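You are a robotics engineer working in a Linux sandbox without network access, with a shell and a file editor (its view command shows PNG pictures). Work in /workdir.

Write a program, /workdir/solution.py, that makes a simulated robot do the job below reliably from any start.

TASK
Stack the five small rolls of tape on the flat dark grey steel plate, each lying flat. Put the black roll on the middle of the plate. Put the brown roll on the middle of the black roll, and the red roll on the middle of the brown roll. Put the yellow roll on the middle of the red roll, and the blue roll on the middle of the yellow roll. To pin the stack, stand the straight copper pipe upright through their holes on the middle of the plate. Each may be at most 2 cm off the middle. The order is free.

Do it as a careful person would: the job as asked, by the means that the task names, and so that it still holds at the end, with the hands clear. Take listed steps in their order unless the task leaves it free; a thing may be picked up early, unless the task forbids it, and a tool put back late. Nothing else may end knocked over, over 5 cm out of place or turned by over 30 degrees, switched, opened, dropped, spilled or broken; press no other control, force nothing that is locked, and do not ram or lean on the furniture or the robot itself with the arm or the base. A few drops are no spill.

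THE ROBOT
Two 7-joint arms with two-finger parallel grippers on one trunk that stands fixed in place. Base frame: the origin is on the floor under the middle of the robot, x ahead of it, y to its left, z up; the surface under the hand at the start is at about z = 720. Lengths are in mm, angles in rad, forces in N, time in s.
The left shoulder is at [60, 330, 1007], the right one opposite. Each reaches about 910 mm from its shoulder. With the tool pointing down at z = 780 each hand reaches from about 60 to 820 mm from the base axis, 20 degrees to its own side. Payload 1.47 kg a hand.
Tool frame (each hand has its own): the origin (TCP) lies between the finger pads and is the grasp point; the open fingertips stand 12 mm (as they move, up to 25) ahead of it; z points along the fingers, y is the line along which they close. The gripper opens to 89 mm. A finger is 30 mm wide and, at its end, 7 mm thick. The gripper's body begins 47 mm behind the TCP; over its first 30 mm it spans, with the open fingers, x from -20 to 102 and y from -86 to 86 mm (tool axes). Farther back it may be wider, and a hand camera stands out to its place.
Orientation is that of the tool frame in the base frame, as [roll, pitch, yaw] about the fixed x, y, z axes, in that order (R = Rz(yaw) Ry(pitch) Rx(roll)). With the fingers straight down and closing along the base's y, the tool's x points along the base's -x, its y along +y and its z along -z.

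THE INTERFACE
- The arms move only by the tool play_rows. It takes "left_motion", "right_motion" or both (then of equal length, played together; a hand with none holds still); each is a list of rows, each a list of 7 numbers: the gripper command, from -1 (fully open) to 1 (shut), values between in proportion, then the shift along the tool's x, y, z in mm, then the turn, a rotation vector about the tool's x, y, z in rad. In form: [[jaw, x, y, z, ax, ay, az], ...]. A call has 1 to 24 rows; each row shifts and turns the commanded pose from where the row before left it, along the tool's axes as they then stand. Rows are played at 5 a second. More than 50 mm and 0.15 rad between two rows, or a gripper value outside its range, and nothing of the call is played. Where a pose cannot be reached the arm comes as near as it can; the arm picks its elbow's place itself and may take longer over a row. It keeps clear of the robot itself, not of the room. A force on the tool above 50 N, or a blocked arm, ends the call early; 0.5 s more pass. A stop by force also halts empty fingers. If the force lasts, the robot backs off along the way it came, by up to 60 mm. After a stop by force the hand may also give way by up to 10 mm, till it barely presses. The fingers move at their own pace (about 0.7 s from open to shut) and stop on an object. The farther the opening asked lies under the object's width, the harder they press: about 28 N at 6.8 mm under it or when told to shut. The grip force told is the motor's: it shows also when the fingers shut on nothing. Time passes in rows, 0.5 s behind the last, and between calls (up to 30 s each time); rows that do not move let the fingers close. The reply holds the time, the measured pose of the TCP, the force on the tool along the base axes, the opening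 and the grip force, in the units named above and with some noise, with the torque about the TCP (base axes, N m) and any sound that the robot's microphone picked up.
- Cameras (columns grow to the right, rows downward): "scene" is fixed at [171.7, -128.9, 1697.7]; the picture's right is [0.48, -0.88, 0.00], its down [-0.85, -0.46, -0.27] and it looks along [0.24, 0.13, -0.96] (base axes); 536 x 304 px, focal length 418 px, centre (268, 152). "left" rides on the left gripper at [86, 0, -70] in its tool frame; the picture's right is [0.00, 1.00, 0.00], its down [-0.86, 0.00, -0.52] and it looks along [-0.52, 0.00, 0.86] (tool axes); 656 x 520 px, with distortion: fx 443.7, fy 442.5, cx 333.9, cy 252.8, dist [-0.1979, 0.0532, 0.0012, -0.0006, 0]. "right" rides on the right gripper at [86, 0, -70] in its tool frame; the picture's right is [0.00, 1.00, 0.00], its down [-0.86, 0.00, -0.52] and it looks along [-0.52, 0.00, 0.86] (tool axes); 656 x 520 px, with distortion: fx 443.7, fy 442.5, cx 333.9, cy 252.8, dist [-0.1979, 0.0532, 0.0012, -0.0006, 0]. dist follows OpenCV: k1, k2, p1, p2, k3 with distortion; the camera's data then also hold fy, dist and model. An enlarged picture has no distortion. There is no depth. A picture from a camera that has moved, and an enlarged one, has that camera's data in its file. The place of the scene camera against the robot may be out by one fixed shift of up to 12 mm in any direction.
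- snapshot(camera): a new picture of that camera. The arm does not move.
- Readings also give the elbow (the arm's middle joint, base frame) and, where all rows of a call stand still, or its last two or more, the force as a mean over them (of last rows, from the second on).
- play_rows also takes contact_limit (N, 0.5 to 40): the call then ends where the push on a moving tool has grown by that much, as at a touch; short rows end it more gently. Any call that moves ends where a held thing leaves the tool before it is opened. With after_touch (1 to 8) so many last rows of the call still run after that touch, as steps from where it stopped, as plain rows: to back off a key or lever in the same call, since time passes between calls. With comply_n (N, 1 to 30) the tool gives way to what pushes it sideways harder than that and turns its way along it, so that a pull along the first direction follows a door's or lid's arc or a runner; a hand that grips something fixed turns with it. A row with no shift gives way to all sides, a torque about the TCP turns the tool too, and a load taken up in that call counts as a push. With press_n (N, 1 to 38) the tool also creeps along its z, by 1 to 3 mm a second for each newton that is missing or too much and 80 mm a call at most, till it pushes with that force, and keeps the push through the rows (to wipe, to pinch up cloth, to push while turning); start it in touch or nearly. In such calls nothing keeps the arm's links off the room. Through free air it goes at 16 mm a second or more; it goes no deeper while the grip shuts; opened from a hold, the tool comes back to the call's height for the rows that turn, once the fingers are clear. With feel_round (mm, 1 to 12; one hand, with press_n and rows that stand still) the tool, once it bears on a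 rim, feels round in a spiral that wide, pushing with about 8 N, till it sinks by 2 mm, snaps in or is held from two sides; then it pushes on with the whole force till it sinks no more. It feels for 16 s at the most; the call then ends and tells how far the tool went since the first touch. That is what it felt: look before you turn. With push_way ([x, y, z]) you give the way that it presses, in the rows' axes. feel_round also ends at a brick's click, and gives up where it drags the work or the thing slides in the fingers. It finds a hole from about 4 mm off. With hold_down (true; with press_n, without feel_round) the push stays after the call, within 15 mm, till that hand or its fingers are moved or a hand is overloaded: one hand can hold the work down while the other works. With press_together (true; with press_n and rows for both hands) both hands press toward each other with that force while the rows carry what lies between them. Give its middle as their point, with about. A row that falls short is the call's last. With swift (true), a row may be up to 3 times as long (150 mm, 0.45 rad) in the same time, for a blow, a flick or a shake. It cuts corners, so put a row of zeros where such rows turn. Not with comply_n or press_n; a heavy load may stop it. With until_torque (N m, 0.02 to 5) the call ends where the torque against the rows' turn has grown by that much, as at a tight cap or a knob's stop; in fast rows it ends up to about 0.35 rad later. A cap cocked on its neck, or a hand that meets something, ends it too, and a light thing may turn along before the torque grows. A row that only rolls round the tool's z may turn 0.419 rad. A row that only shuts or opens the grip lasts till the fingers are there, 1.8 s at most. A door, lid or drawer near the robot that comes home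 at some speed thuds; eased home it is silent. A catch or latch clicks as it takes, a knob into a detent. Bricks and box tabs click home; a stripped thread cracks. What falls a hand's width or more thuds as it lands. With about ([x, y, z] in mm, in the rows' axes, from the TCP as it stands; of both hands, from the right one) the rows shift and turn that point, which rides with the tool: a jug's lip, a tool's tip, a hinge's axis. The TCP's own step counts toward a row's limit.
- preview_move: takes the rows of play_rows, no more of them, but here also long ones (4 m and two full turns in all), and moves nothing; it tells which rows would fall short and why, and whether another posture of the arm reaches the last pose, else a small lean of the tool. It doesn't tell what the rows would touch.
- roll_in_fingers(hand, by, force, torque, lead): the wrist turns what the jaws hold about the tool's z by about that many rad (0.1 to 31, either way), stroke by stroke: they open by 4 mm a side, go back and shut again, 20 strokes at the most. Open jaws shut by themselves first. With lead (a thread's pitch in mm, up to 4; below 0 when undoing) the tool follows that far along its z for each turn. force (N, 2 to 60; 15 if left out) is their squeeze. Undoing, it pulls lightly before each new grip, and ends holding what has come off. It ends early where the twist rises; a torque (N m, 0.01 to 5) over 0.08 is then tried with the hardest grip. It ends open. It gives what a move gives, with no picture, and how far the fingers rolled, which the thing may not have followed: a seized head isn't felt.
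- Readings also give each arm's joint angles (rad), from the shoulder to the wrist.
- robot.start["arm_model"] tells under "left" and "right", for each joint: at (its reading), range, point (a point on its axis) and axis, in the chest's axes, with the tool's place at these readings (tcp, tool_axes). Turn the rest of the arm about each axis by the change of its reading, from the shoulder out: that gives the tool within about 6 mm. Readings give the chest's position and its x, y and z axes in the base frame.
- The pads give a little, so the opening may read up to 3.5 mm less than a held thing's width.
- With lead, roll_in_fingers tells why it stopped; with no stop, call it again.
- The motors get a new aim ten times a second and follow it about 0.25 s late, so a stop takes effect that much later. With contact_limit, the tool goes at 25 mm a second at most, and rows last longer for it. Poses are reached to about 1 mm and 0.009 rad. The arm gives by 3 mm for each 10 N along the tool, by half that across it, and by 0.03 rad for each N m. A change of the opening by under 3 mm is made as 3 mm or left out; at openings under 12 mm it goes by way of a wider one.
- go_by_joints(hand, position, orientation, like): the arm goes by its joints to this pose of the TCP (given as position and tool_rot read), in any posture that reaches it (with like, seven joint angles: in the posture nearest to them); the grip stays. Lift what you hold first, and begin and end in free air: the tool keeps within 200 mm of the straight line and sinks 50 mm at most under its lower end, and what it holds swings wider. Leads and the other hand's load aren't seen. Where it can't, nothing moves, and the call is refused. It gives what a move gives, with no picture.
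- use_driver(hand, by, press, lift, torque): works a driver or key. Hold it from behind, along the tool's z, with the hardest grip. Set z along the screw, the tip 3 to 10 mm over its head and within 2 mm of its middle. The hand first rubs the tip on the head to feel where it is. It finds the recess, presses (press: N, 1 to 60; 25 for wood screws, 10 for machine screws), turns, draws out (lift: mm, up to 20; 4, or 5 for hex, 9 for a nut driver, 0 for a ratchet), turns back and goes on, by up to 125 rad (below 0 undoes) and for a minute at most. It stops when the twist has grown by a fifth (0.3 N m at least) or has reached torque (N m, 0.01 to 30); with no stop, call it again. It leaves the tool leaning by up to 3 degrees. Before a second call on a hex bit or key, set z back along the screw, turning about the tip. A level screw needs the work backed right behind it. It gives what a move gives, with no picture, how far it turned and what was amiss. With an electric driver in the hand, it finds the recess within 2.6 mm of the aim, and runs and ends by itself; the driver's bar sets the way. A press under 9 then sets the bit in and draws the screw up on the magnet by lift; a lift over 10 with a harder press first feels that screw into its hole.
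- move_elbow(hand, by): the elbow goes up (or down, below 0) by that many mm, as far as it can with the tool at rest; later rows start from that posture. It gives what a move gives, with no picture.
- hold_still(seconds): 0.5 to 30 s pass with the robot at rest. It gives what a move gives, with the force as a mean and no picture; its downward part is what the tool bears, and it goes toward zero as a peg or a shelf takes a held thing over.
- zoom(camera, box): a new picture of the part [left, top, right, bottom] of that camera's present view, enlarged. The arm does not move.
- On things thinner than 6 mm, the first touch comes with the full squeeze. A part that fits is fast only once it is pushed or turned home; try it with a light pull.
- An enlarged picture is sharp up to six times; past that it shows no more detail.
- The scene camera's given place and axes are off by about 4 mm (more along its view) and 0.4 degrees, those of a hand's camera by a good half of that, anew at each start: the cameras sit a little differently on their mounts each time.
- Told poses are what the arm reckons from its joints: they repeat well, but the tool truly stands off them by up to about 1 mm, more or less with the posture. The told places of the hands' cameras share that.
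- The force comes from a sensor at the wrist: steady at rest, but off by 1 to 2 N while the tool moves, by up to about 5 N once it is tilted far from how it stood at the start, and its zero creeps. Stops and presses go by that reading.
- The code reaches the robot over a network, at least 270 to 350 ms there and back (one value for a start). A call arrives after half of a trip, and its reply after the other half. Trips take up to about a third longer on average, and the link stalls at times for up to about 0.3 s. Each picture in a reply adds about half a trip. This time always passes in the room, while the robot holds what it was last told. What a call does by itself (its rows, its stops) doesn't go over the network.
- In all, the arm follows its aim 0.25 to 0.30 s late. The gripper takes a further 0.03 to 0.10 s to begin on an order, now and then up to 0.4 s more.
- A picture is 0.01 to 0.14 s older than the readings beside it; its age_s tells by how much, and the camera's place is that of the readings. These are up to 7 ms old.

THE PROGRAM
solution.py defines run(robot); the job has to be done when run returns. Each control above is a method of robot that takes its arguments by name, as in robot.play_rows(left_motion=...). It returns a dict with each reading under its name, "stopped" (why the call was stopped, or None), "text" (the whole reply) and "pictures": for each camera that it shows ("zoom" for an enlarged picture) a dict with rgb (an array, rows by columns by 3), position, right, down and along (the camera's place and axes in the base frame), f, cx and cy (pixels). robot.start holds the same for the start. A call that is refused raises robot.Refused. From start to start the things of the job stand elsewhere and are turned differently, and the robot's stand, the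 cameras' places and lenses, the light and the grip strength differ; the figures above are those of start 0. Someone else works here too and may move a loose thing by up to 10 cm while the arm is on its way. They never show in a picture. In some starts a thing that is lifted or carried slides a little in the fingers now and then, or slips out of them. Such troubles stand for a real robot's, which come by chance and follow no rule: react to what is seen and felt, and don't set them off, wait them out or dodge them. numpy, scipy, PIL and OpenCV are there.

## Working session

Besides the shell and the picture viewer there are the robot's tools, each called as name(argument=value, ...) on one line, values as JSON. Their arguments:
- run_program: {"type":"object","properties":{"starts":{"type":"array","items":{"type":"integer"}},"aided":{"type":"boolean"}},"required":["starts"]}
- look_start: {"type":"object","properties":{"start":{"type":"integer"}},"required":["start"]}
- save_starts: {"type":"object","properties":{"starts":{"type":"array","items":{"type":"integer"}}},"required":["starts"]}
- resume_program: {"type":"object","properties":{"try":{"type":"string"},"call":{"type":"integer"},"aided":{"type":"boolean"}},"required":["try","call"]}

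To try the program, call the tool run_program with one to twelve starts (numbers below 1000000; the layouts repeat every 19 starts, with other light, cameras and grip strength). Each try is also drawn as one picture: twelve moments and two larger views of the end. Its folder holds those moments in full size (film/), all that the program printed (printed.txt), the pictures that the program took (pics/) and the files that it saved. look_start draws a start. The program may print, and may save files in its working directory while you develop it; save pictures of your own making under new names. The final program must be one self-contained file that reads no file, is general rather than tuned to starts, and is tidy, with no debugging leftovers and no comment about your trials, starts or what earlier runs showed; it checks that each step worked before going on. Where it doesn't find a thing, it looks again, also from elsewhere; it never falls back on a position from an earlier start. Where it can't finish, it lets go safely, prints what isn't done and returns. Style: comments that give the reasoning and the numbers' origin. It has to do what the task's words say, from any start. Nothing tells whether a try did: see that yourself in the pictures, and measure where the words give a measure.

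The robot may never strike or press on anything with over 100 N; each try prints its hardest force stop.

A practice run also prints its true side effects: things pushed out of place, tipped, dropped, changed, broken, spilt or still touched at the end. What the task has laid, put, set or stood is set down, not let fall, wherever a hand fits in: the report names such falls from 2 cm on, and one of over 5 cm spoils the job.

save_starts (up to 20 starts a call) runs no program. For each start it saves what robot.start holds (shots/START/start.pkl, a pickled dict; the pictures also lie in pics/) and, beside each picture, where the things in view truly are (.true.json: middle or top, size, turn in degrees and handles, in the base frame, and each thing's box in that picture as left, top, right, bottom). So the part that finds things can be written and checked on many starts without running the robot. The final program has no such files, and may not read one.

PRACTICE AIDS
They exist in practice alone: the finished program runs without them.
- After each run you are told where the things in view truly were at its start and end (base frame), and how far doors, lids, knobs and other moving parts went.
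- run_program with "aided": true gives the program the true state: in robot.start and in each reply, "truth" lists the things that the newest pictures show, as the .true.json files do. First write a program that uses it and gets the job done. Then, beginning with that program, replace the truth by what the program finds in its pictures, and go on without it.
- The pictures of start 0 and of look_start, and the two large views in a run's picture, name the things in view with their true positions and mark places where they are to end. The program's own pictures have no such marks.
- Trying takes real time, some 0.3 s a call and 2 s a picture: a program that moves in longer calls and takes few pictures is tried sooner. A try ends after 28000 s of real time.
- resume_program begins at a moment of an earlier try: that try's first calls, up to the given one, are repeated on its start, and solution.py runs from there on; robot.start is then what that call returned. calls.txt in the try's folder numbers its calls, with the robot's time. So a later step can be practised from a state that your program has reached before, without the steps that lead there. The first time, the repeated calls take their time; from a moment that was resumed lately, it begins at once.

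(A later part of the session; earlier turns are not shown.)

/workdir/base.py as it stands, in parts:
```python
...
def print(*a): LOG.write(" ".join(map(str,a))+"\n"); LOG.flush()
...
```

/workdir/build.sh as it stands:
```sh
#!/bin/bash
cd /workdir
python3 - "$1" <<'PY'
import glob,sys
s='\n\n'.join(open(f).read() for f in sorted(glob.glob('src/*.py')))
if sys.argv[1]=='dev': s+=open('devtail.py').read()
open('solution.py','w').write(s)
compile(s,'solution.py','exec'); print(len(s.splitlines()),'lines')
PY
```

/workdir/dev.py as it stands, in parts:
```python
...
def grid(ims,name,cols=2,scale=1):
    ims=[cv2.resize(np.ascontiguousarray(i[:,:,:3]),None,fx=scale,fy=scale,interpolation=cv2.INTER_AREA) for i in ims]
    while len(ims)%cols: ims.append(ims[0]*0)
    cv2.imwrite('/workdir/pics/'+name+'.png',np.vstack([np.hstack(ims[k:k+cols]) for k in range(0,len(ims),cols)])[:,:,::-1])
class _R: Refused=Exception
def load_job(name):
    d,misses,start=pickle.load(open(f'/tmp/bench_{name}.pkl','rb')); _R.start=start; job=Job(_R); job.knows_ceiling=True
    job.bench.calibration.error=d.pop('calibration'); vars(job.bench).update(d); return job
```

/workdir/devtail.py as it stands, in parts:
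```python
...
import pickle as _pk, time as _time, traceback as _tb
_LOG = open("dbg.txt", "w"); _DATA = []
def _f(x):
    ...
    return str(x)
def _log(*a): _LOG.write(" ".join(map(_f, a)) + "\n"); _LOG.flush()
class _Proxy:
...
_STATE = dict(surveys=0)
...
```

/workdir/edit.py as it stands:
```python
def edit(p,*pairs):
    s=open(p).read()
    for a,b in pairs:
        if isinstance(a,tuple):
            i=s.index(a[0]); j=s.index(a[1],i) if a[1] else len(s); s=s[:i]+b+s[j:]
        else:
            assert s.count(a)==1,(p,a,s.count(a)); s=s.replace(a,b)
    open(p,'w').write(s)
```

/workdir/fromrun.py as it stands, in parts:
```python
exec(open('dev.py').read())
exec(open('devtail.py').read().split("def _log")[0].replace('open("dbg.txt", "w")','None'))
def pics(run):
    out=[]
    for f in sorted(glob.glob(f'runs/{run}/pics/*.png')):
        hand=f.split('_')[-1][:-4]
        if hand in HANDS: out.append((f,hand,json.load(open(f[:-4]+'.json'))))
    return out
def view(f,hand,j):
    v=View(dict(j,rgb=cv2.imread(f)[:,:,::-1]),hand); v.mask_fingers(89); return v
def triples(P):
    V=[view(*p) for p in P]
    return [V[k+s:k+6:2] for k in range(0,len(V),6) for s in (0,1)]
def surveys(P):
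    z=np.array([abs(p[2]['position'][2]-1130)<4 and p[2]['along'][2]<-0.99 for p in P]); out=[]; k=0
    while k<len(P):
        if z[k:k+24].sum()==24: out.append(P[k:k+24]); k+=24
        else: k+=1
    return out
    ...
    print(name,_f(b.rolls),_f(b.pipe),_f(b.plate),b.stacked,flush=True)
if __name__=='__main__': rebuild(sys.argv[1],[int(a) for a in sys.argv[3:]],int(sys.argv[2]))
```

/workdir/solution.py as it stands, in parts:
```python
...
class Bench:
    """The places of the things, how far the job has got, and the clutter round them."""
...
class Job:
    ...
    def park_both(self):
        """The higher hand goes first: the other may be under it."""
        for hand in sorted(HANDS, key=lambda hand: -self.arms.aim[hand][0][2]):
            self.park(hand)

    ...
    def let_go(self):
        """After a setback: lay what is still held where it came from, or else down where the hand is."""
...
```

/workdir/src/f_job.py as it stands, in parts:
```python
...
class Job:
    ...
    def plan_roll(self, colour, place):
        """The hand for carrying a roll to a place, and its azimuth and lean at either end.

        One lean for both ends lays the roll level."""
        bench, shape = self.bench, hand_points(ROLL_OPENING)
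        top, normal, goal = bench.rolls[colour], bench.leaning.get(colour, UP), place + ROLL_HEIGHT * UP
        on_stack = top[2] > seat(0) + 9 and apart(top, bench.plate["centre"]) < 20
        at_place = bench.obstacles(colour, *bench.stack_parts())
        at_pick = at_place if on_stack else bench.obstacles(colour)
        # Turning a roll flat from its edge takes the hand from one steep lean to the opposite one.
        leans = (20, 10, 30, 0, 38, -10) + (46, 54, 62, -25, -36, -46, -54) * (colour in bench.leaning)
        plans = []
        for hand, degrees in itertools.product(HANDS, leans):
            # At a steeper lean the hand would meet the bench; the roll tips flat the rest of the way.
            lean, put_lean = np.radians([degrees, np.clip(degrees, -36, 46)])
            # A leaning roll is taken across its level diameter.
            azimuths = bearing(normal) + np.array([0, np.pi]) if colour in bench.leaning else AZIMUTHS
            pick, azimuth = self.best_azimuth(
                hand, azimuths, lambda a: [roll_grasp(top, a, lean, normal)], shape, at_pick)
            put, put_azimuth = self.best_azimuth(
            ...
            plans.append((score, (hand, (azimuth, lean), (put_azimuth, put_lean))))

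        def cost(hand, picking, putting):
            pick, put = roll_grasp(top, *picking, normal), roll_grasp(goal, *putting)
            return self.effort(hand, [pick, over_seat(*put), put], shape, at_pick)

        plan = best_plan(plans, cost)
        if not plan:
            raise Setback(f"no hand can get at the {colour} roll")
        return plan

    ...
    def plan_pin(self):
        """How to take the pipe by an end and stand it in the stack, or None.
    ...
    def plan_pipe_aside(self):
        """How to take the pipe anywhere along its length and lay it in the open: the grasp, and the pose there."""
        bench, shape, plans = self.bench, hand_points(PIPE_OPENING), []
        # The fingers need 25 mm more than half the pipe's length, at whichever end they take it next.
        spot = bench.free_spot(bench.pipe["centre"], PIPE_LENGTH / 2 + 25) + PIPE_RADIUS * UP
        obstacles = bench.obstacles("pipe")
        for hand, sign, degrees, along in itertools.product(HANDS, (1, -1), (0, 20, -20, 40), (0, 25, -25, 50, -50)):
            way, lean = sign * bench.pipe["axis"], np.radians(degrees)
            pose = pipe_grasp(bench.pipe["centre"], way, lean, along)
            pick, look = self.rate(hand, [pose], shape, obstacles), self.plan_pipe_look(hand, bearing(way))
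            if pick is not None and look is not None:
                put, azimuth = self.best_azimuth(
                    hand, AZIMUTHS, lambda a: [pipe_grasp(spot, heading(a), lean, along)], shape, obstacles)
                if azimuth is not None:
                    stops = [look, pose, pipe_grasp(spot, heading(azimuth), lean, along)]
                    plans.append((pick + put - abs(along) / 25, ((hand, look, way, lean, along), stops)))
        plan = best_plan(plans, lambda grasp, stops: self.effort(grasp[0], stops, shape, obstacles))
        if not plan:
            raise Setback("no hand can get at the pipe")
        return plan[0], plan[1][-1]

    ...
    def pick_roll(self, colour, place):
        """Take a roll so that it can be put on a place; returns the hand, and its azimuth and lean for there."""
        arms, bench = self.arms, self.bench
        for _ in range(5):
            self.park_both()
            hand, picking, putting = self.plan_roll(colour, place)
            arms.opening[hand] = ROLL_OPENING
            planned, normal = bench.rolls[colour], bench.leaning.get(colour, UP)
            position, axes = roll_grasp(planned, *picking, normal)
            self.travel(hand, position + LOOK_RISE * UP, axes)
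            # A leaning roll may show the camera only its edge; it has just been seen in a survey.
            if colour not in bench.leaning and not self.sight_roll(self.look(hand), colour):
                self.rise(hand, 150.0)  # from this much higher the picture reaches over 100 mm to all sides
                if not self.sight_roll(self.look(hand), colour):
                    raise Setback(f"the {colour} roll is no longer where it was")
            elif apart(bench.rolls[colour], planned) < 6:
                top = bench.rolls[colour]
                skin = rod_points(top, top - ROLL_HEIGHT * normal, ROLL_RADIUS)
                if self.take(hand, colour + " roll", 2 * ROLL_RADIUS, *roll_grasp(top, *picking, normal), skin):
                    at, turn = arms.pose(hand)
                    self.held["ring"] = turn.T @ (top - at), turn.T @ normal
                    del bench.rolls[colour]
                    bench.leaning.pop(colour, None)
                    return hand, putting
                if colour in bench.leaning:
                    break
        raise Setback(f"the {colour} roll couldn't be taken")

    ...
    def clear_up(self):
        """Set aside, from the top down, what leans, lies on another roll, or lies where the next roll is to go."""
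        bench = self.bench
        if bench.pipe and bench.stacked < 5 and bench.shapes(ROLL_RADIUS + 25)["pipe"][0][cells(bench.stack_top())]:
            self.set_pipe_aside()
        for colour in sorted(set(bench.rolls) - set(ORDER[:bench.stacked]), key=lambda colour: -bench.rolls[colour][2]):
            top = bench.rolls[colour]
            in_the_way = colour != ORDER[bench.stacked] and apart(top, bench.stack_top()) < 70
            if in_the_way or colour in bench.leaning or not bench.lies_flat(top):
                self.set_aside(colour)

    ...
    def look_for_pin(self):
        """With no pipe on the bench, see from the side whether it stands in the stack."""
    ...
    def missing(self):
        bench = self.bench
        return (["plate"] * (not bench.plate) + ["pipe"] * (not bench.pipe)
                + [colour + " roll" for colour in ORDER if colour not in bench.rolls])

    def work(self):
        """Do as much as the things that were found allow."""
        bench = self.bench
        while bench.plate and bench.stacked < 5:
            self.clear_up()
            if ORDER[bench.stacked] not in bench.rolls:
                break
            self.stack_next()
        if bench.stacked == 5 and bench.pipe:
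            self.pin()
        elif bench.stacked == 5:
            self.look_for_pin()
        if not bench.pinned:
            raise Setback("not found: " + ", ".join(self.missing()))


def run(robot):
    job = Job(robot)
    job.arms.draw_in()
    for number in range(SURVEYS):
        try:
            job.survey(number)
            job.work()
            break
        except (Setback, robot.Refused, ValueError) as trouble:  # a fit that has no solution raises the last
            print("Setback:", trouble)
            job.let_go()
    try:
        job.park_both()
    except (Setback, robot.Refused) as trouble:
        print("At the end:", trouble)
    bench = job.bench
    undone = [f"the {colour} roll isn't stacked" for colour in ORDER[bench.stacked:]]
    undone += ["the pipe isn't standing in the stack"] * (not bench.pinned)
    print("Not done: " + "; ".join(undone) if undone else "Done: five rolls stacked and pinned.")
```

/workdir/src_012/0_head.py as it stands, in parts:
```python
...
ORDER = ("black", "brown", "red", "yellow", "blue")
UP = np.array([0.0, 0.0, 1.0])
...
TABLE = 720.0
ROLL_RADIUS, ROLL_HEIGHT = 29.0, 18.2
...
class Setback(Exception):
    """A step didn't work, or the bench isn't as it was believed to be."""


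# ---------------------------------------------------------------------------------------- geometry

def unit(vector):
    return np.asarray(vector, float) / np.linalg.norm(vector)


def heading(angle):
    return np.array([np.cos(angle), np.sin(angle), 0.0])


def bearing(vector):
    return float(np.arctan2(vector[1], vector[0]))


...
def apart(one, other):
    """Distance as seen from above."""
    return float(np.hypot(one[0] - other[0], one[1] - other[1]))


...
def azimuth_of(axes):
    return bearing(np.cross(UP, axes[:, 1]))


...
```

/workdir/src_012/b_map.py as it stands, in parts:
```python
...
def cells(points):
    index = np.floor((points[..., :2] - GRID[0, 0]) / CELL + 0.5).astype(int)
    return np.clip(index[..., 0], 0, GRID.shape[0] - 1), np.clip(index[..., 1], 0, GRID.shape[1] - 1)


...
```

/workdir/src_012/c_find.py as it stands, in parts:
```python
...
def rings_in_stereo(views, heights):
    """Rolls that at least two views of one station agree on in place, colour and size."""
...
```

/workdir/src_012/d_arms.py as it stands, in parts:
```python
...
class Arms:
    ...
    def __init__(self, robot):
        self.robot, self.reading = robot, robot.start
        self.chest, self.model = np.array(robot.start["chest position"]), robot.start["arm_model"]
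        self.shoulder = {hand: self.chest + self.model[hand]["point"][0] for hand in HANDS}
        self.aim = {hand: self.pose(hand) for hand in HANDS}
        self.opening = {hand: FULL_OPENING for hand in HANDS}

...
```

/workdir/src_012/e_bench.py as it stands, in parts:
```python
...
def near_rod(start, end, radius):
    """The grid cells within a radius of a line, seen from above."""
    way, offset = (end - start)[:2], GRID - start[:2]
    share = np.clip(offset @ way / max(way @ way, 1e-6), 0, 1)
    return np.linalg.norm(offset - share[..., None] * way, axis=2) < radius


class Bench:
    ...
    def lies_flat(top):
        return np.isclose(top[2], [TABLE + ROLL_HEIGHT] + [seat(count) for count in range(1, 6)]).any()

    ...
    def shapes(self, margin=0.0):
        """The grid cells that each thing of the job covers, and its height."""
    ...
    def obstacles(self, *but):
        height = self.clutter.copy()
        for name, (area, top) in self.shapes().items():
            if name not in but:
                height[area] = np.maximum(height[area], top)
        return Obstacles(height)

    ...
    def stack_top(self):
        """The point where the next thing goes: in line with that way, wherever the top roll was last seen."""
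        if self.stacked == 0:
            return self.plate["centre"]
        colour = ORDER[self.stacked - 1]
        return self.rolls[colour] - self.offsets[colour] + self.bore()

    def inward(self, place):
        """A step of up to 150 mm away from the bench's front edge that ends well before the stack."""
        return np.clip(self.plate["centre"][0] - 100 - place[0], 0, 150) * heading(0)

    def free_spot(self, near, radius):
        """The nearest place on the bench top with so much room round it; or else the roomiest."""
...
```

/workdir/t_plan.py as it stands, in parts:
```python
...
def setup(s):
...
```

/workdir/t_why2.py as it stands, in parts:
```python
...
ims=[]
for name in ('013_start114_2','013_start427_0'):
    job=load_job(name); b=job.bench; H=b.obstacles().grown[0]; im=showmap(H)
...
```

View /workdir/pics/maps.png

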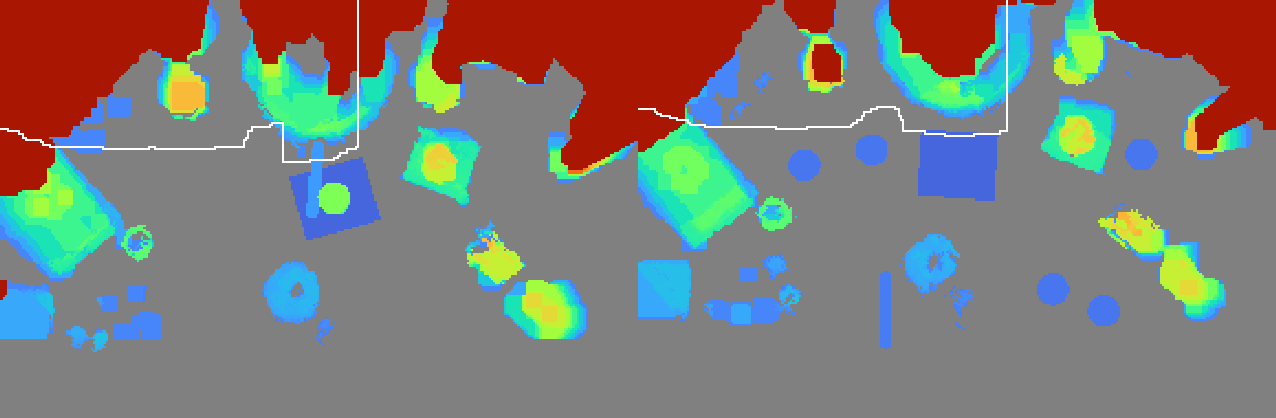

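```bash
cd /workdir; python3 - <<'EOF'
from edit import edit
edit('src/0_head.py',
('''    """A step didn't work, or the bench isn't as it was believed to be."""
''','''    """A step didn't work, or the bench isn't as it was believed to be."""


class Blocked(Setback):
    """There is no room for a hand at a roll (named by its colour) or at the pipe."""

    def __init__(self, name):
        super().__init__(f"no hand can get at the {name}" + " roll" * (name in ORDER))
        self.name = name
'''))
edit('src/e_bench.py',
('''    def inward(self, place):''','''    def crowds_stack(self, name):
        """Whether a thing lies less than 40 mm, the room that a finger needs, from the stack's side."""
        return bool(self.shapes(ROLL_RADIUS + 40)[name][0][cells(self.stack_top())])

    def inward(self, place):'''))
edit('src/f_job.py',
('''raise Setback(f"no hand can get at the {colour} roll")''','raise Blocked(colour)'),
('''raise Setback("no hand can get at the pipe")''','raise Blocked("pipe")'),
('''        if bench.pipe and bench.stacked < 5 and bench.shapes(ROLL_RADIUS + 25)["pipe"][0][cells(bench.stack_top())]:
''','''        if bench.pipe and bench.stacked < 5 and bench.crowds_stack("pipe"):
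'''),
('''            top = bench.rolls[colour]
            in_the_way = colour != ORDER[bench.stacked] and apart(top, bench.stack_top()) < 70
            if in_the_way or colour in bench.leaning or not bench.lies_flat(top):
''','''            in_the_way = colour != ORDER[bench.stacked] and bench.crowds_stack(colour)
            if in_the_way or colour in bench.leaning or not bench.lies_flat(bench.rolls[colour]):
'''),
(('    def work(self):','def run(robot):'),'''    def advance(self):
        """Take the next step of the job."""
        bench = self.bench
        if bench.plate:
            self.clear_up()
            if bench.stacked < 5 and ORDER[bench.stacked] in bench.rolls:
                return self.stack_next()
            if bench.stacked == 5 and bench.pipe:
                return self.pin()
            if bench.stacked == 5:
                self.look_for_pin()
        if not bench.pinned:
            raise Setback("not found: " + ", ".join(self.missing()))

    def work(self):
        """Do as much as the things that were found allow."""
        bench = self.bench
        for _ in range(16):  # enough to build the stack, take it down, build it again and pin it
            try:
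                self.advance()
            except Blocked as blocked:
                if not (bench.stacked and bench.crowds_stack(blocked.name)):
                    raise
                # The stack stands in the hand's way, so it comes down roll by roll till the thing is free.
                bench.stacked -= 1
                self.set_aside(ORDER[bench.stacked])
            if bench.pinned:
                return
        raise Setback("the job isn't getting on")


'''))
EOF
cat > t_flow.py <<'EOF'
exec(open('dev.py').read())
exec(open('devtail.py').read().split("def _log")[0].replace('open("dbg.txt", "w")','None'))
def fake(job):
    b=job.bench; out=[]
    def set_aside(c):
        spot=b.free_spot(b.rolls[c],ROLL_RADIUS+35); job.plan_roll(c,spot); out.append('-'+c); b.rolls[c]=spot+ROLL_HEIGHT*UP; b.leaning.pop(c,None)
    def set_pipe_aside():
        g,(pos,ax)=job.plan_pipe_aside(); out.append('-pipe'); b.pipe=dict(centre=b.free_spot(b.pipe['centre'],85)+11*UP,axis=heading(azimuth_of(ax)))
    def stack_next():
        c=ORDER[b.stacked]; job.plan_roll(c,b.stack_top()); out.append('+'+c); b.rolls[c]=b.stack_top()+18.2*UP; b.offsets[c]=np.zeros(3); b.stacked+=1
    def pin():
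        for _ in range(3):
            if job.plan_pin(): b.pinned=True; out.append('pin'); return
            set_pipe_aside()
        raise Setback('pipe never plannable')
    job.set_aside,job.set_pipe_aside,job.stack_next,job.pin=set_aside,set_pipe_aside,stack_next,pin
    try: job.work()
    except Setback as e: out.append('FAIL '+str(e))
    return ' '.join(out)
if __name__=='__main__':
    for name in sys.argv[1:]: t=time.time(); print(name,fake(load_job(name)),round(time.time()-t))
EOF
python3 t_flow.py 013_start114_2 013_start114_3
```

```text
013_start114_2 -blue -pipe +blue pin 15
013_start114_3 -blue -pipe +blue pin 15
```

save_starts(starts=[427])

```text
shots/427: start.pkl, pics/000_scene.true.json, pics/000_right.true.json, pics/000_left.true.json
```

```bash
cd /workdir; cat > t_427.py <<'EOF'
exec(open('dev.py').read())
exec(open('devtail.py').read().split("def _log")[0].replace('open("dbg.txt", "w")','None'))
old=load_job('013_start427_0'); _R.start=pickle.load(open('shots/427/start.pkl','rb')); job=Job(_R); job.bench=b=old.bench
print(_R.start['chest position'], old.arms.chest)
e=job.effort; L=[]
def eff(hand,stops,*a): r=e(hand,stops,*a); L.append((hand,_f(stops[0][1]),_f(stops[-1][1]),round(r,1))); return r
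job.effort=eff
try: print(_f(job.plan_roll('black',b.stack_top())))
except Setback as x: print(x)
print(L)
EOF
python3 t_427.py; sed -n '1,400p' runs/013_start427/calls.txt | awk '{print $1,$2,$4}' | sed -n '50,62p' | tr '\n' ';'
cat > t_monte.py <<'EOF'
exec(open('t_flow.py').read().split("if __name__")[0])
exec(open('t_plan.py').read().split("class R:")[1].split("if __name__")[0].join(["class R:",""]))
rng=np.random.default_rng(int(sys.argv[1])); T=time.time()
while time.time()-T<float(sys.argv[2]):
    s=int(rng.integers(19)); job,b=setup(s); b.front=min(t[0] for t in b.rolls.values())
    k=5 if rng.random()<0.6 else int(rng.integers(1,5))
    for c in ORDER[:k]: b.rolls[c]=b.stack_top()+18.2*UP; b.offsets[c]=np.zeros(3); b.stacked+=1
    name='pipe' if k==5 else ORDER[k]; H=b.obstacles(name,'plate').grown[0]; onplate=b.shapes()['plate'][0]
    while True:
        p=b.plate['centre']+heading(rng.uniform(0,6.3))*rng.uniform(40,220); ax=heading(rng.uniform(0,6.3))
        area=near_rod(p-ax*58,p+ax*58,10) if k==5 else near_rod(p,p,28)
        if H[area].max()==0 and b.front<p[0]<b.plate['centre'][0]+60 and (onplate[cells(p)] or not (area&onplate).any()): break
    z=732 if onplate[cells(p)] else 720
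    if k==5: b.pipe=dict(centre=np.append(p[:2],z+11),axis=ax)
    else: b.rolls[name]=np.append(p[:2],z+18.2)
    if k<5:
        job.plan_pin=lambda: True
    t=time.time(); print(s,k,(p-b.plate['centre'])[:2].round(),round(np.degrees(bearing(ax))),z,fake(job),round(time.time()-t),flush=True)
EOF
(python3 t_monte.py 1 450 > /tmp/m1.txt 2>&1 &); python3 t_monte.py 2 450 > /tmp/m2.txt 2>&1; sleep 30; cat /tmp/m1.txt /tmp/m2.txt | wc -l; grep -hE 'FAIL|Error| -(blue|yellow|red|brown|black)' /tmp/m1.txt /tmp/m2.txt | cut -c1-170
```

```text
[-0.1, 0.1, 1007.1] [-1.0000e-01  0.0000e+00  1.0069e+03]
(right, (0.17, 0.17), (0.35, 0.17))
[('right', 'az10/lean10', 'az20/lean10', np.float64(1.0)), ('right', 'az50/lean20', 'az20/lean20', np.float64(6.3))]
50 72.6 snapshot;51 75.2 play_rows;52 75.6 snapshot;53 76.0 snapshot;54 78.9 play_rows;55 79.2 snapshot;56 79.7 snapshot;57 81.5 play_rows;58 81.8 snapshot;59 82.3 snapshot;60 84.1 play_rows;61 84.4 snapshot;62 84.9 snapshot;304
17 5 [54.  7.] 78 732 -blue -yellow -red -brown -pipe +brown +red +yellow +blue pin 29
15 5 [55. 14.] 76 732 -blue -yellow -red -brown -pipe +brown +red +yellow +blue pin 28
3 5 [ 32. -72.] 179 720 -blue -yellow -red -brown -black FAIL no hand can get at the pipe 29
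13 5 [   2. -167.] 67 720 FAIL no hand can get at the pipe 7
4 5 [ -46. -188.] 54 720 FAIL no hand can get at the pipe 6
15 5 [51. 44.] 76 732 -blue -yellow -red -pipe +red +yellow +blue pin 25
14 5 [  11. -208.] -103 720 FAIL no hand can get at the pipe 6
11 3 [ 47. -54.] 95 732 -red -brown -yellow +brown +red +yellow +blue pin 6
```

```bash
cd /workdir; awk '{print $1,$2,$4}' runs/013_start427/calls.txt | sed -n '62,76p' | tr '\n' ';'; cat > t_427b.py <<'EOF'
exec(open('fromrun.py').read().split("if __name__")[0])
P=pics('013_start427'); S=surveys(P)
i=P.index(S[0][-1]); j=P.index(S[1][0]); print(i,j,[(p[0][-13:],p[2]['position']) for p in P[i+1:j]])
for s in S[:2]:
    f=[x for t in triples(s) for x in rings_in_stereo(t,[738.2])]
    print({x['colour']:x['centre'].round().tolist() for x in f})
if j>i+1: grid([view(*p).rgb for p in P[i+1:j]],'a427',3,0.6)
EOF
python3 t_427b.py
```

```text
62 84.9 snapshot;63 118.1 play_rows;64 120.0 go_by_joints;65 123.2 play_rows;66 125.0 go_by_joints;67 129.6 play_rows;68 129.9 snapshot;69 133.8 play_rows;70 137.2 play_rows;71 137.5 snapshot;72 138.0 snapshot;73 140.6 play_rows;74 140.9 snapshot;75 141.4 snapshot;76 144.0 play_rows;37 39 [('082_right.png', [464.7, -315.8, 875.7])]
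{'brown': [685.0, 94.0, 740.0], 'blue': [434.0, -238.0, 736.0], 'yellow': [656.0, 217.0, 741.0], 'black': [392.0, -331.0, 736.0], 'red': [676.0, -399.0, 739.0]}
{'brown': [690.0, 90.0, 738.0], 'yellow': [656.0, 217.0, 741.0], 'black': [474.0, -345.0, 737.0], 'blue': [433.0, -238.0, 736.0], 'red': [677.0, -399.0, 739.0]}
```

```bash
cd /workdir; cat > t_moved.py <<'EOF'
exec(open('t_flow.py').read().split("if __name__")[0])
exec(open('t_plan.py').read().split("class R:")[1].split("if __name__")[0].join(["class R:",""]))
rng=np.random.default_rng(int(sys.argv[1])); T=time.time()
while time.time()-T<float(sys.argv[2]):
    s=int(rng.integers(19)); job,b=setup(s); b.front=min(t[0] for t in b.rolls.values())
    k=int(rng.integers(6))
    for c in ORDER[:k]: b.rolls[c]=b.stack_top()+18.2*UP; b.offsets[c]=np.zeros(3); b.stacked+=1
    name='pipe' if k==5 else ORDER[k]; H=b.obstacles(name).grown[0]; home=b.pipe['centre'] if k==5 else b.rolls[name]
    for _ in range(300):
        p=home+heading(rng.uniform(0,6.3))*rng.uniform(40,100); ax=heading(rng.uniform(-.5,.5))
        area=near_rod(p-ax*58,p+ax*58,11) if k==5 else near_rod(p,p,29)
        if H[area].max()==0 and b.pipe['centre'][0]-25<p[0]: break
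    room=(ndimage.distance_transform_edt(H==0)*4)[area].min()
    if k==5: b.pipe=dict(centre=p,axis=ax); r=fake(job)
    else:
        b.rolls[name]=p
        try: job.plan_roll(name,b.stack_top()); r='ok'
        except Setback as e: r='FAIL'
    print(s,name,p[:2].round(),'gap',round(room),r,flush=True)
EOF
(python3 t_moved.py 1 400 > /tmp/m1.txt 2>&1 &); python3 t_moved.py 2 400 > /tmp/m2.txt 2>&1; sleep 20; cat /tmp/m1.txt /tmp/m2.txt > /tmp/m.txt; wc -l < /tmp/m.txt; grep -cE 'FAIL|Error' /tmp/m.txt;  grep -hE 'FAIL|Error' /tmp/m.txt | awk '{print $2}' | sort | uniq -c | tr '\n' ' '; grep -hE 'FAIL|Error' /tmp/m.txt | sed 's/.*gap \([0-9]*\).*/\1/' | sort -n | uniq -c | tr '\n' ';'; echo;  grep -hE 'FAIL|Error' /tmp/m.txt | cut -c1-50 | head -24 | paste - - 
```

```text
939
28
      8 black       1 blue      10 brown       7 red       2 yellow       7 4;      3 6;      4 8;      1 9;      2 11;      2 12;      2 13;      2 14;      2 16;      1 17;      1 18;      1 25;
13 brown [623. 225.] gap 14 FAIL	13 brown [758. 162.] gap 8 FAIL
9 brown [769. 135.] gap 6 FAIL	17 red [ 553. -309.] gap 12 FAIL
17 brown [825.  95.] gap 25 FAIL	8 black [ 383. -395.] gap 8 FAIL
17 blue [ 510. -102.] gap 4 FAIL	17 black [ 542. -332.] gap 6 FAIL
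9 yellow [680. 302.] gap 17 FAIL	10 brown [691. 190.] gap 16 FAIL
15 black [ 486. -388.] gap 13 FAIL	9 red [ 745. -439.] gap 4 FAIL
10 brown [725. 231.] gap 14 FAIL	11 red [ 583. -286.] gap 4 FAIL
10 black [ 527. -400.] gap 4 FAIL	9 yellow [665. 310.] gap 4 FAIL
6 red [ 609. -292.] gap 11 FAIL	0 red [ 461. -316.] gap 4 FAIL
0 black [ 388. -395.] gap 8 FAIL	10 brown [687. 188.] gap 13 FAIL
9 red [ 618. -400.] gap 12 FAIL	1 black [ 462. -359.] gap 11 FAIL
9 brown [787.  94.] gap 18 FAIL	4 brown [641. 249.] gap 16 FAIL
```

```bash
cd /workdir; python3 - <<'EOF'
from edit import edit
edit('src/f_job.py',
('''        # Turning a roll flat from its edge takes the hand from one steep lean to the opposite one.
        leans = (20, 10, 30, 0, 38, -10) + (46, 54, 62, -25, -36, -46, -54) * (colour in bench.leaning)
''','''        leans = [20, 10, 30, 0, 38, -10]
        if place[2] == TABLE:  # only to be set aside: a steep lean gets at a roll beside something tall
            leans += [46, 54, 62]
        if colour in bench.leaning:  # turning it flat from its edge takes the hand from one lean to the opposite
            leans += [-25, -36, -46, -54]
'''),
('''                if not (bench.stacked and bench.crowds_stack(blocked.name)):
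                    raise
                # The stack stands in the hand's way, so it comes down roll by roll till the thing is free.
                bench.stacked -= 1
                self.set_aside(ORDER[bench.stacked])
''','''                if bench.stacked and bench.crowds_stack(blocked.name):
                    # The stack stands in the hand's way, so it comes down roll by roll till the thing is free.
                    bench.stacked -= 1
                    self.set_aside(ORDER[bench.stacked])
                elif blocked.name in ORDER:
                    self.set_aside(blocked.name)
                else:
                    raise
'''))
EOF
cat > t_moved2.py <<'EOF'
exec(open('t_flow.py').read().split("if __name__")[0])
exec(open('t_plan.py').read().split("class R:")[1].split("if __name__")[0].join(["class R:",""]))
import re; out=[]
for l in open('/tmp/m.txt'):
    if 'FAIL' not in l: continue
    s,name,x,y,g=re.match(r'(\d+) (\w+) \[\s*(\S+)\s+(\S+)\] gap (\d+)',l).groups(); job,b=setup(int(s)); b.front=min(t[0] for t in b.rolls.values())
    for c in ORDER[:ORDER.index(name)]: b.rolls[c]=b.stack_top()+18.2*UP; b.offsets[c]=np.zeros(3); b.stacked+=1
    b.rolls[name]=np.array([float(x),float(y),738.2])
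    try: r=np.degrees(job.plan_roll(name,b.free_spot(b.rolls[name],64))[1][1]).round()
    except Setback: r='X'
    out.append(f'{s}{name}[{x}{y}]g{g}:{r}')
print(' '.join(out))
EOF
python3 t_moved2.py
```

```text
13brown[623.225.]g14:0.0 13brown[758.162.]g8:54.0 9brown[769.135.]g6:54.0 17red[553.-309.]g12:46.0 17brown[825.95.]g25:54.0 8black[383.-395.]g8:38.0 17blue[510.-102.]g4:X 17black[542.-332.]g6:38.0 9yellow[680.302.]g17:0.0 10brown[691.190.]g16:X 15black[486.-388.]g13:38.0 9red[745.-439.]g4:X 10brown[725.231.]g14:0.0 11red[583.-286.]g4:X 10black[527.-400.]g4:46.0 9yellow[665.310.]g4:0.0 6red[609.-292.]g11:X 0red[461.-316.]g4:46.0 0black[388.-395.]g8:30.0 10brown[687.188.]g13:X 9red[618.-400.]g12:X 1black[462.-359.]g11:62.0 9brown[787.94.]g18:X 4brown[641.249.]g16:-10.0 9red[676.-443.]g6:X 17black[541.-333.]g8:X 10black[500.-431.]g9:X 10brown[674.215.]g4:X
```

```bash
cd /workdir; cat > mess3.py <<'EOF'

# ---- test fixture: steep leans, and a pipe that the stack will block
_survey, _best, _crowds, _free = Job.survey, best_plan, Bench.crowds_stack, Bench.free_spot
def _first(self, n):
    global best_plan
    _survey(self, n); b = self.bench
    if n: return
    for colour, deg in (("black", 54), ("yellow", 62), ("red", 46)):
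        best_plan = lambda plans, cost: _best([p for p in plans if abs(p[1][1][1] - np.radians(deg)) < 0.01], cost)
        try: self.set_aside(colour)
        except Setback as e: _log(" !! fixture", e); self.let_go()
    want = np.pi / 2 if int(b.plate["centre"][1]) % 2 else 0.0
    best_plan = lambda plans, cost: _best([p for p in plans if abs(np.sin(azimuth_of(p[1][1][-1][1]) - want)) < 0.4], cost)
    Bench.free_spot = lambda s, near, r: b.plate["centre"] + (50 * heading(0) if want else np.array([25.0, 47, 0]))
    _ba = Job.best_azimuth
    Job.best_azimuth = lambda s, h, az, *a: _ba(s, h, [x for x in az if abs(np.sin(x - want)) < 0.1], *a)
    try: self.set_pipe_aside(); b.pipe["centre"][2] += 12
    except Setback as e: _log(" !! fixture", e); self.let_go()
    best_plan, Bench.free_spot, Job.best_azimuth = _best, _free, _ba
    def crowds(s, name):
        if s.stacked == 5: _STATE["full"] = True
        return _crowds(s, name) and (name != "pipe" or _STATE.get("full", False))
    _pin = Job.pin
    def pin(s): _STATE["full"] = True; _pin(s)
    Bench.crowds_stack, Job.pin = crowds, pin
    self.park_both(); _log("MESS DONE call", self.robot.n); raise Setback("mess made")
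Job.survey = _first
EOF
./build.sh dev; cat mess3.py >> solution.py; python3 -c "compile(open('/workdir/solution.py').read(),'s','exec')"
```

```text
2052 lines
```

run_program(starts=[0,7,14], aided=true)

```text
start 0: the program ran to its end; ended at 622 s after 283 calls; force stops 0; side effects: none; picture: runs/015_start0/film.png
truly, at the start (base frame, mm): insulating tape middle [345.0, -350.0, 729.0], turned -143.0 degrees; steel wall plate middle [598.0, -90.0, 726.0], turned -74.0 degrees; insulating tape middle [553.0, 167.0, 729.0], turned -8.0 degrees; insulating tape middle [463.0, -227.0, 729.0], turned 51.0 degrees; insulating tape middle [365.0, 152.0, 729.0], turned 51.0 degrees; insulating tape middle [359.0, -244.0, 729.0], turned 145.0 degrees; copper joint middle [343.0, 70.0, 731.0], turned -90.0 degrees; large waste socket middle [520.0, 270.0, 768.0], turned -152.0 degrees; additive bottle middle [489.0, -381.0, 805.0], turned -132.0 degrees; gas cartridge middle [780.0, 180.0, 822.0], turned -120.0 degrees; medium brass nipple middle [430.0, 270.0, 740.0], turned 10.0 degrees; additive bottle middle [399.0, -471.0, 805.0], turned -132.0 degrees; paper tape middle [600.0, 430.0, 831.0], turned -152.0 degrees; large brass nipple middle [370.0, 245.0, 745.0], turned -30.0 degrees; small carton middle [600.0, 427.0, 808.0], turned -140.0 degrees; flux tin middle [660.0, -280.0, 835.0], turned -130.0 degrees
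truly, at the end (base frame, mm): insulating tape middle [598.0, -90.0, 741.0], turned -63.0 degrees; steel wall plate middle [598.0, -90.0, 726.0], turned -74.0 degrees; insulating tape middle [599.0, -91.0, 759.0], turned -148.0 degrees; insulating tape middle [599.0, -89.0, 777.0], turned 81.0 degrees; insulating tape middle [599.0, -91.0, 796.0], turned 30.0 degrees; insulating tape middle [599.0, -90.0, 814.0], turned 115.0 degrees; copper joint middle [598.0, -91.0, 792.0], turned 7.0 degrees; additive bottle middle [489.0, -381.0, 805.0], turned -132.0 degrees; paper tape middle [600.0, 430.0, 831.0], turned -152.0 degrees; additive bottle middle [399.0, -471.0, 805.0], turned -132.0 degrees; large waste socket middle [520.0, 270.0, 768.0], turned -152.0 degrees; small carton middle [600.0, 427.0, 808.0], turned -140.0 degrees; flux tin middle [660.0, -280.0, 835.0], turned -130.0 degrees; medium brass nipple middle [410.0, 320.0, 740.0], turned -10.0 degrees; medium brass nipple middle [430.0, 270.0, 740.0], turned 10.0 degrees; large brass nipple middle [350.0, 290.0, 745.0], turned -50.0 degrees
Setback: mess made
Done: five rolls stacked and pinned.

start 7: the program ran to its end; ended at 913 s after 419 calls; force stops 0; side effects: none; picture: runs/015_start7/film.png
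truly, at the start (base frame, mm): insulating tape middle [340.0, -280.0, 729.0], turned 39.0 degrees; steel wall plate middle [610.0, -30.0, 726.0], turned 72.0 degrees; insulating tape middle [649.0, 107.0, 729.0], turned 15.0 degrees; insulating tape middle [551.0, -246.0, 729.0], turned -170.0 degrees; insulating tape middle [486.0, 180.0, 729.0], turned 150.0 degrees; insulating tape middle [363.0, -166.0, 729.0], turned 34.0 degrees; copper joint middle [343.0, 70.0, 731.0], turned -90.0 degrees; additive bottle middle [489.0, -381.0, 805.0], turned -132.0 degrees; flux tin middle [660.0, -280.0, 835.0], turned -130.0 degrees; large waste socket middle [520.0, 270.0, 768.0], turned -152.0 degrees; small carton middle [660.0, -283.0, 760.0], turned -110.0 degrees; medium brass nipple middle [430.0, 270.0, 740.0], turned 10.0 degrees; large brass nipple middle [370.0, 245.0, 745.0], turned -30.0 degrees; additive bottle middle [399.0, -471.0, 805.0], turned -132.0 degrees; medium brass nipple middle [410.0, 320.0, 740.0], turned -10.0 degrees; large brass nipple middle [350.0, 290.0, 745.0], turned -50.0 degrees
truly, at the end (base frame, mm): insulating tape middle [611.0, -31.0, 741.0], turned 111.0 degrees; steel wall plate middle [610.0, -30.0, 726.0], turned 72.0 degrees; insulating tape middle [611.0, -31.0, 759.0], turned 45.0 degrees; insulating tape middle [612.0, -30.0, 777.0], turned -100.0 degrees; insulating tape middle [613.0, -30.0, 796.0], turned 98.0 degrees; insulating tape middle [613.0, -30.0, 814.0], turned 23.0 degrees; copper joint middle [612.0, -31.0, 792.0], turned 102.0 degrees; additive bottle middle [489.0, -381.0, 805.0], turned -132.0 degrees; paper tape middle [600.0, 430.0, 831.0], turned -152.0 degrees; additive bottle middle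 [399.0, -471.0, 805.0], turned -132.0 degrees; large waste socket middle [520.0, 270.0, 768.0], turned -152.0 degrees; small carton middle [600.0, 427.0, 808.0], turned -140.0 degrees; flux tin middle [660.0, -280.0, 835.0], turned -130.0 degrees; medium brass nipple middle [410.0, 320.0, 740.0], turned -10.0 degrees; medium brass nipple middle [430.0, 270.0, 740.0], turned 10.0 degrees; large brass nipple middle [350.0, 290.0, 745.0], turned -50.0 degrees
Setback: mess made
Setback: the left hand has no way to [595. -39. 968.]
Setback: the left hand has no way to [594. -29. 969.]
Setback: the left hand has no way to [595. -39. 969.]
Done: five rolls stacked and pinned.

start 14: the program ran to its end; ended at 569 s after 270 calls; force stops 0; side effects: none; picture: runs/015_start14/film.png
truly, at the start (base frame, mm): insulating tape middle [341.0, -283.0, 729.0], turned -63.0 degrees; steel wall plate middle [580.0, -45.0, 726.0], turned -90.0 degrees; insulating tape middle [641.0, 148.0, 729.0], turned -126.0 degrees; insulating tape middle [471.0, -192.0, 729.0], turned -109.0 degrees; insulating tape middle [456.0, 169.0, 729.0], turned 122.0 degrees; insulating tape middle [332.0, -195.0, 729.0], turned 10.0 degrees; copper joint middle [343.0, 70.0, 731.0], turned -90.0 degrees; flux tin middle [660.0, -280.0, 835.0], turned -130.0 degrees; additive bottle middle [489.0, -381.0, 805.0], turned -132.0 degrees; small carton middle [660.0, -283.0, 760.0], turned -110.0 degrees; large waste socket middle [520.0, 270.0, 768.0], turned -152.0 degrees; spray can middle [660.0, -505.0, 840.0], turned -135.0 degrees; paper tape middle [600.0, 430.0, 831.0], turned -152.0 degrees; gas cartridge middle [780.0, 180.0, 822.0], turned -120.0 degrees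; small carton middle [600.0, 427.0, 808.0], turned -140.0 degrees; small carton middle [600.0, 430.0, 782.0], turned -144.0 degrees
truly, at the end (base frame, mm): insulating tape middle [581.0, -46.0, 741.0], turned 7.0 degrees; steel wall plate middle [580.0, -45.0, 726.0], turned -90.0 degrees; insulating tape middle [581.0, -46.0, 759.0], turned -106.0 degrees; insulating tape middle [581.0, -45.0, 777.0], turned -109.0 degrees; insulating tape middle [583.0, -45.0, 796.0], turned -27.0 degrees; insulating tape middle [582.0, -45.0, 814.0], turned 30.0 degrees; copper joint middle [583.0, -46.0, 792.0], turned -53.0 degrees; additive bottle middle [489.0, -381.0, 805.0], turned -132.0 degrees; paper tape middle [600.0, 430.0, 831.0], turned -152.0 degrees; additive bottle middle [399.0, -471.0, 805.0], turned -132.0 degrees; large waste socket middle [520.0, 270.0, 768.0], turned -152.0 degrees; small carton middle [600.0, 427.0, 808.0], turned -140.0 degrees; flux tin middle [660.0, -280.0, 835.0], turned -130.0 degrees; medium brass nipple middle [410.0, 320.0, 740.0], turned -10.0 degrees; medium brass nipple middle [430.0, 270.0, 740.0], turned 10.0 degrees; large brass nipple middle [350.0, 290.0, 745.0], turned -50.0 degrees
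Setback: mess made
Done: five rolls stacked and pinned.
```

```bash
cd /workdir && ls && ls runs | tail -20 && wc -l src/*.py && grep -n -E "set_aside|plan_pipe_aside|fixture| ! |no way" runs/015_start*/dbg.txt | cut -c1-220 | head -60
```

```text
base.py
bench_008_start10.pkl
bench_008_start14.pkl
bench_008_start16.pkl
bench_008_start3.pkl
build.sh
dev.py
devtail.py
edit.py
fromrun.py
ik.py
mess1.py
mess2.py
mess3.py
paths.pkl
pics
replay.py
runs
segs.pkl
shots
solution.py
src
src_006
src_009
src_012
start0
t_427.py
t_427b.py
t_col.py
t_ease.py
t_flip.py
t_flow.py
t_fp.py
t_home.py
t_lean.py
t_list.py
t_map.py
t_map2.py
t_mess.py
t_monte.py
t_moved.py
t_moved2.py
t_out.py
t_plan.py
t_pp.py
t_rect.py
t_res.py
t_ring.py
t_ring2.py
t_slip.py
t_slips.py
t_stock.py
t_survey.py
t_why.py
t_why2.py
012_start105
012_start106
012_start107
012_start108
012_start109
013_start110
013_start111
013_start112
013_start113
013_start114
013_start115
013_start116
013_start117
013_start118
013_start218
013_start316
013_start427
015_start0
015_start14
015_start7
   178 src/0_head.py
   106 src/a_cam.py
   168 src/b_map.py
   423 src/c_find.py
   185 src/d_arms.py
   200 src/e_bench.py
   718 src/f_job.py
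  1978 total
runs/015_start0/dbg.txt:12: ! plan_roll (black, [396.0, -160.0, 720.0]) -> no hand can get at the black roll
runs/015_start0/dbg.txt:13: ! set_aside (black) -> no hand can get at the black roll
runs/015_start0/dbg.txt:14: !! fixture no hand can get at the black roll
runs/015_start0/dbg.txt:16: ! plan_roll (yellow, [456.0, 152.0, 720.0]) -> no hand can get at the yellow roll
runs/015_start0/dbg.txt:17: ! set_aside (yellow) -> no hand can get at the yellow roll
runs/015_start0/dbg.txt:18: !! fixture no hand can get at the yellow roll
runs/015_start0/dbg.txt:20: ! plan_roll (red, [552.0, -236.0, 720.0]) -> no hand can get at the red roll
runs/015_start0/dbg.txt:21: ! set_aside (red) -> no hand can get at the red roll
runs/015_start0/dbg.txt:22: !! fixture no hand can get at the red roll
runs/015_start0/dbg.txt:24:  127 plan_pipe_aside () -> ((left, ([309.3, 69.3, 841.1], az0/lean15), [1.0, 0.0, 0.0], 0.00, -25), ([597.2, -43.8, 758.5], az0/lean0))
runs/015_start0/dbg.txt:137: ! plan_pipe_aside () -> no hand can get at the pipe
runs/015_start0/dbg.txt:148:  432 set_aside (blue) -> None
runs/015_start0/dbg.txt:151: ! plan_pipe_aside () -> no hand can get at the pipe
runs/015_start0/dbg.txt:162:  462 set_aside (yellow) -> None
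runs/015_start0/dbg.txt:164:  466 plan_pipe_aside () -> ((left, ([587.9, -41.4, 853.1], az0/lean15), [1.0, 0.01, 0.0], 0.35, 25), ([691.5, 87.4, 750.1], az-20/lean20))
runs/015_start14/dbg.txt:12: ! plan_roll (black, [432.0, -284.0, 720.0]) -> no hand can get at the black roll
runs/015_start14/dbg.txt:13: ! set_aside (black) -> no hand can get at the black roll
runs/015_start14/dbg.txt:14: !! fixture no hand can get at the black roll
runs/015_start14/dbg.txt:26:  154 set_aside (yellow) -> None
runs/015_start14/dbg.txt:39:  181 set_aside (red) -> None
runs/015_start14/dbg.txt:42:  187 plan_pipe_aside () -> ((right, ([309.8, 68.8, 841.1], az0/lean15), [1.0, 0.01, 0.0], 0.00, 0), ([630.5, -45.5, 758.5], az90/lean0))
runs/015_start14/dbg.txt:53: ! travel (right, [440.0, -330.1, 1060.0], az0/lean31) -> the right hand has no way to [ 440. -330. 1060.]
runs/015_start7/dbg.txt:12: ! plan_roll (black, [432.0, -280.0, 720.0]) -> no hand can get at the black roll
runs/015_start7/dbg.txt:13: ! set_aside (black) -> no hand can get at the black roll
runs/015_start7/dbg.txt:14: !! fixture no hand can get at the black roll
runs/015_start7/dbg.txt:26:  149 set_aside (yellow) -> None
runs/015_start7/dbg.txt:38:  174 set_aside (red) -> None
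runs/015_start7/dbg.txt:41:  179 plan_pipe_aside () -> ((left, ([379.9, 70.0, 841.1], az180/lean15), [-1.0, 0.0, -0.0], -0.35, 50), ([660.7, 20.2, 762.1], az90/lean-20))
runs/015_start7/dbg.txt:162: ! travel (left, [594.9, -38.9, 968.5], az27/lean68) -> the left hand has no way to [595. -39. 968.]
runs/015_start7/dbg.txt:183: ! travel (left, [593.6, -29.0, 969.1], az-3/lean68) -> the left hand has no way to [594. -29. 969.]
runs/015_start7/dbg.txt:203: ! travel (left, [595.0, -38.8, 968.6], az-153/lean-68) -> the left hand has no way to [595. -39. 969.]
```

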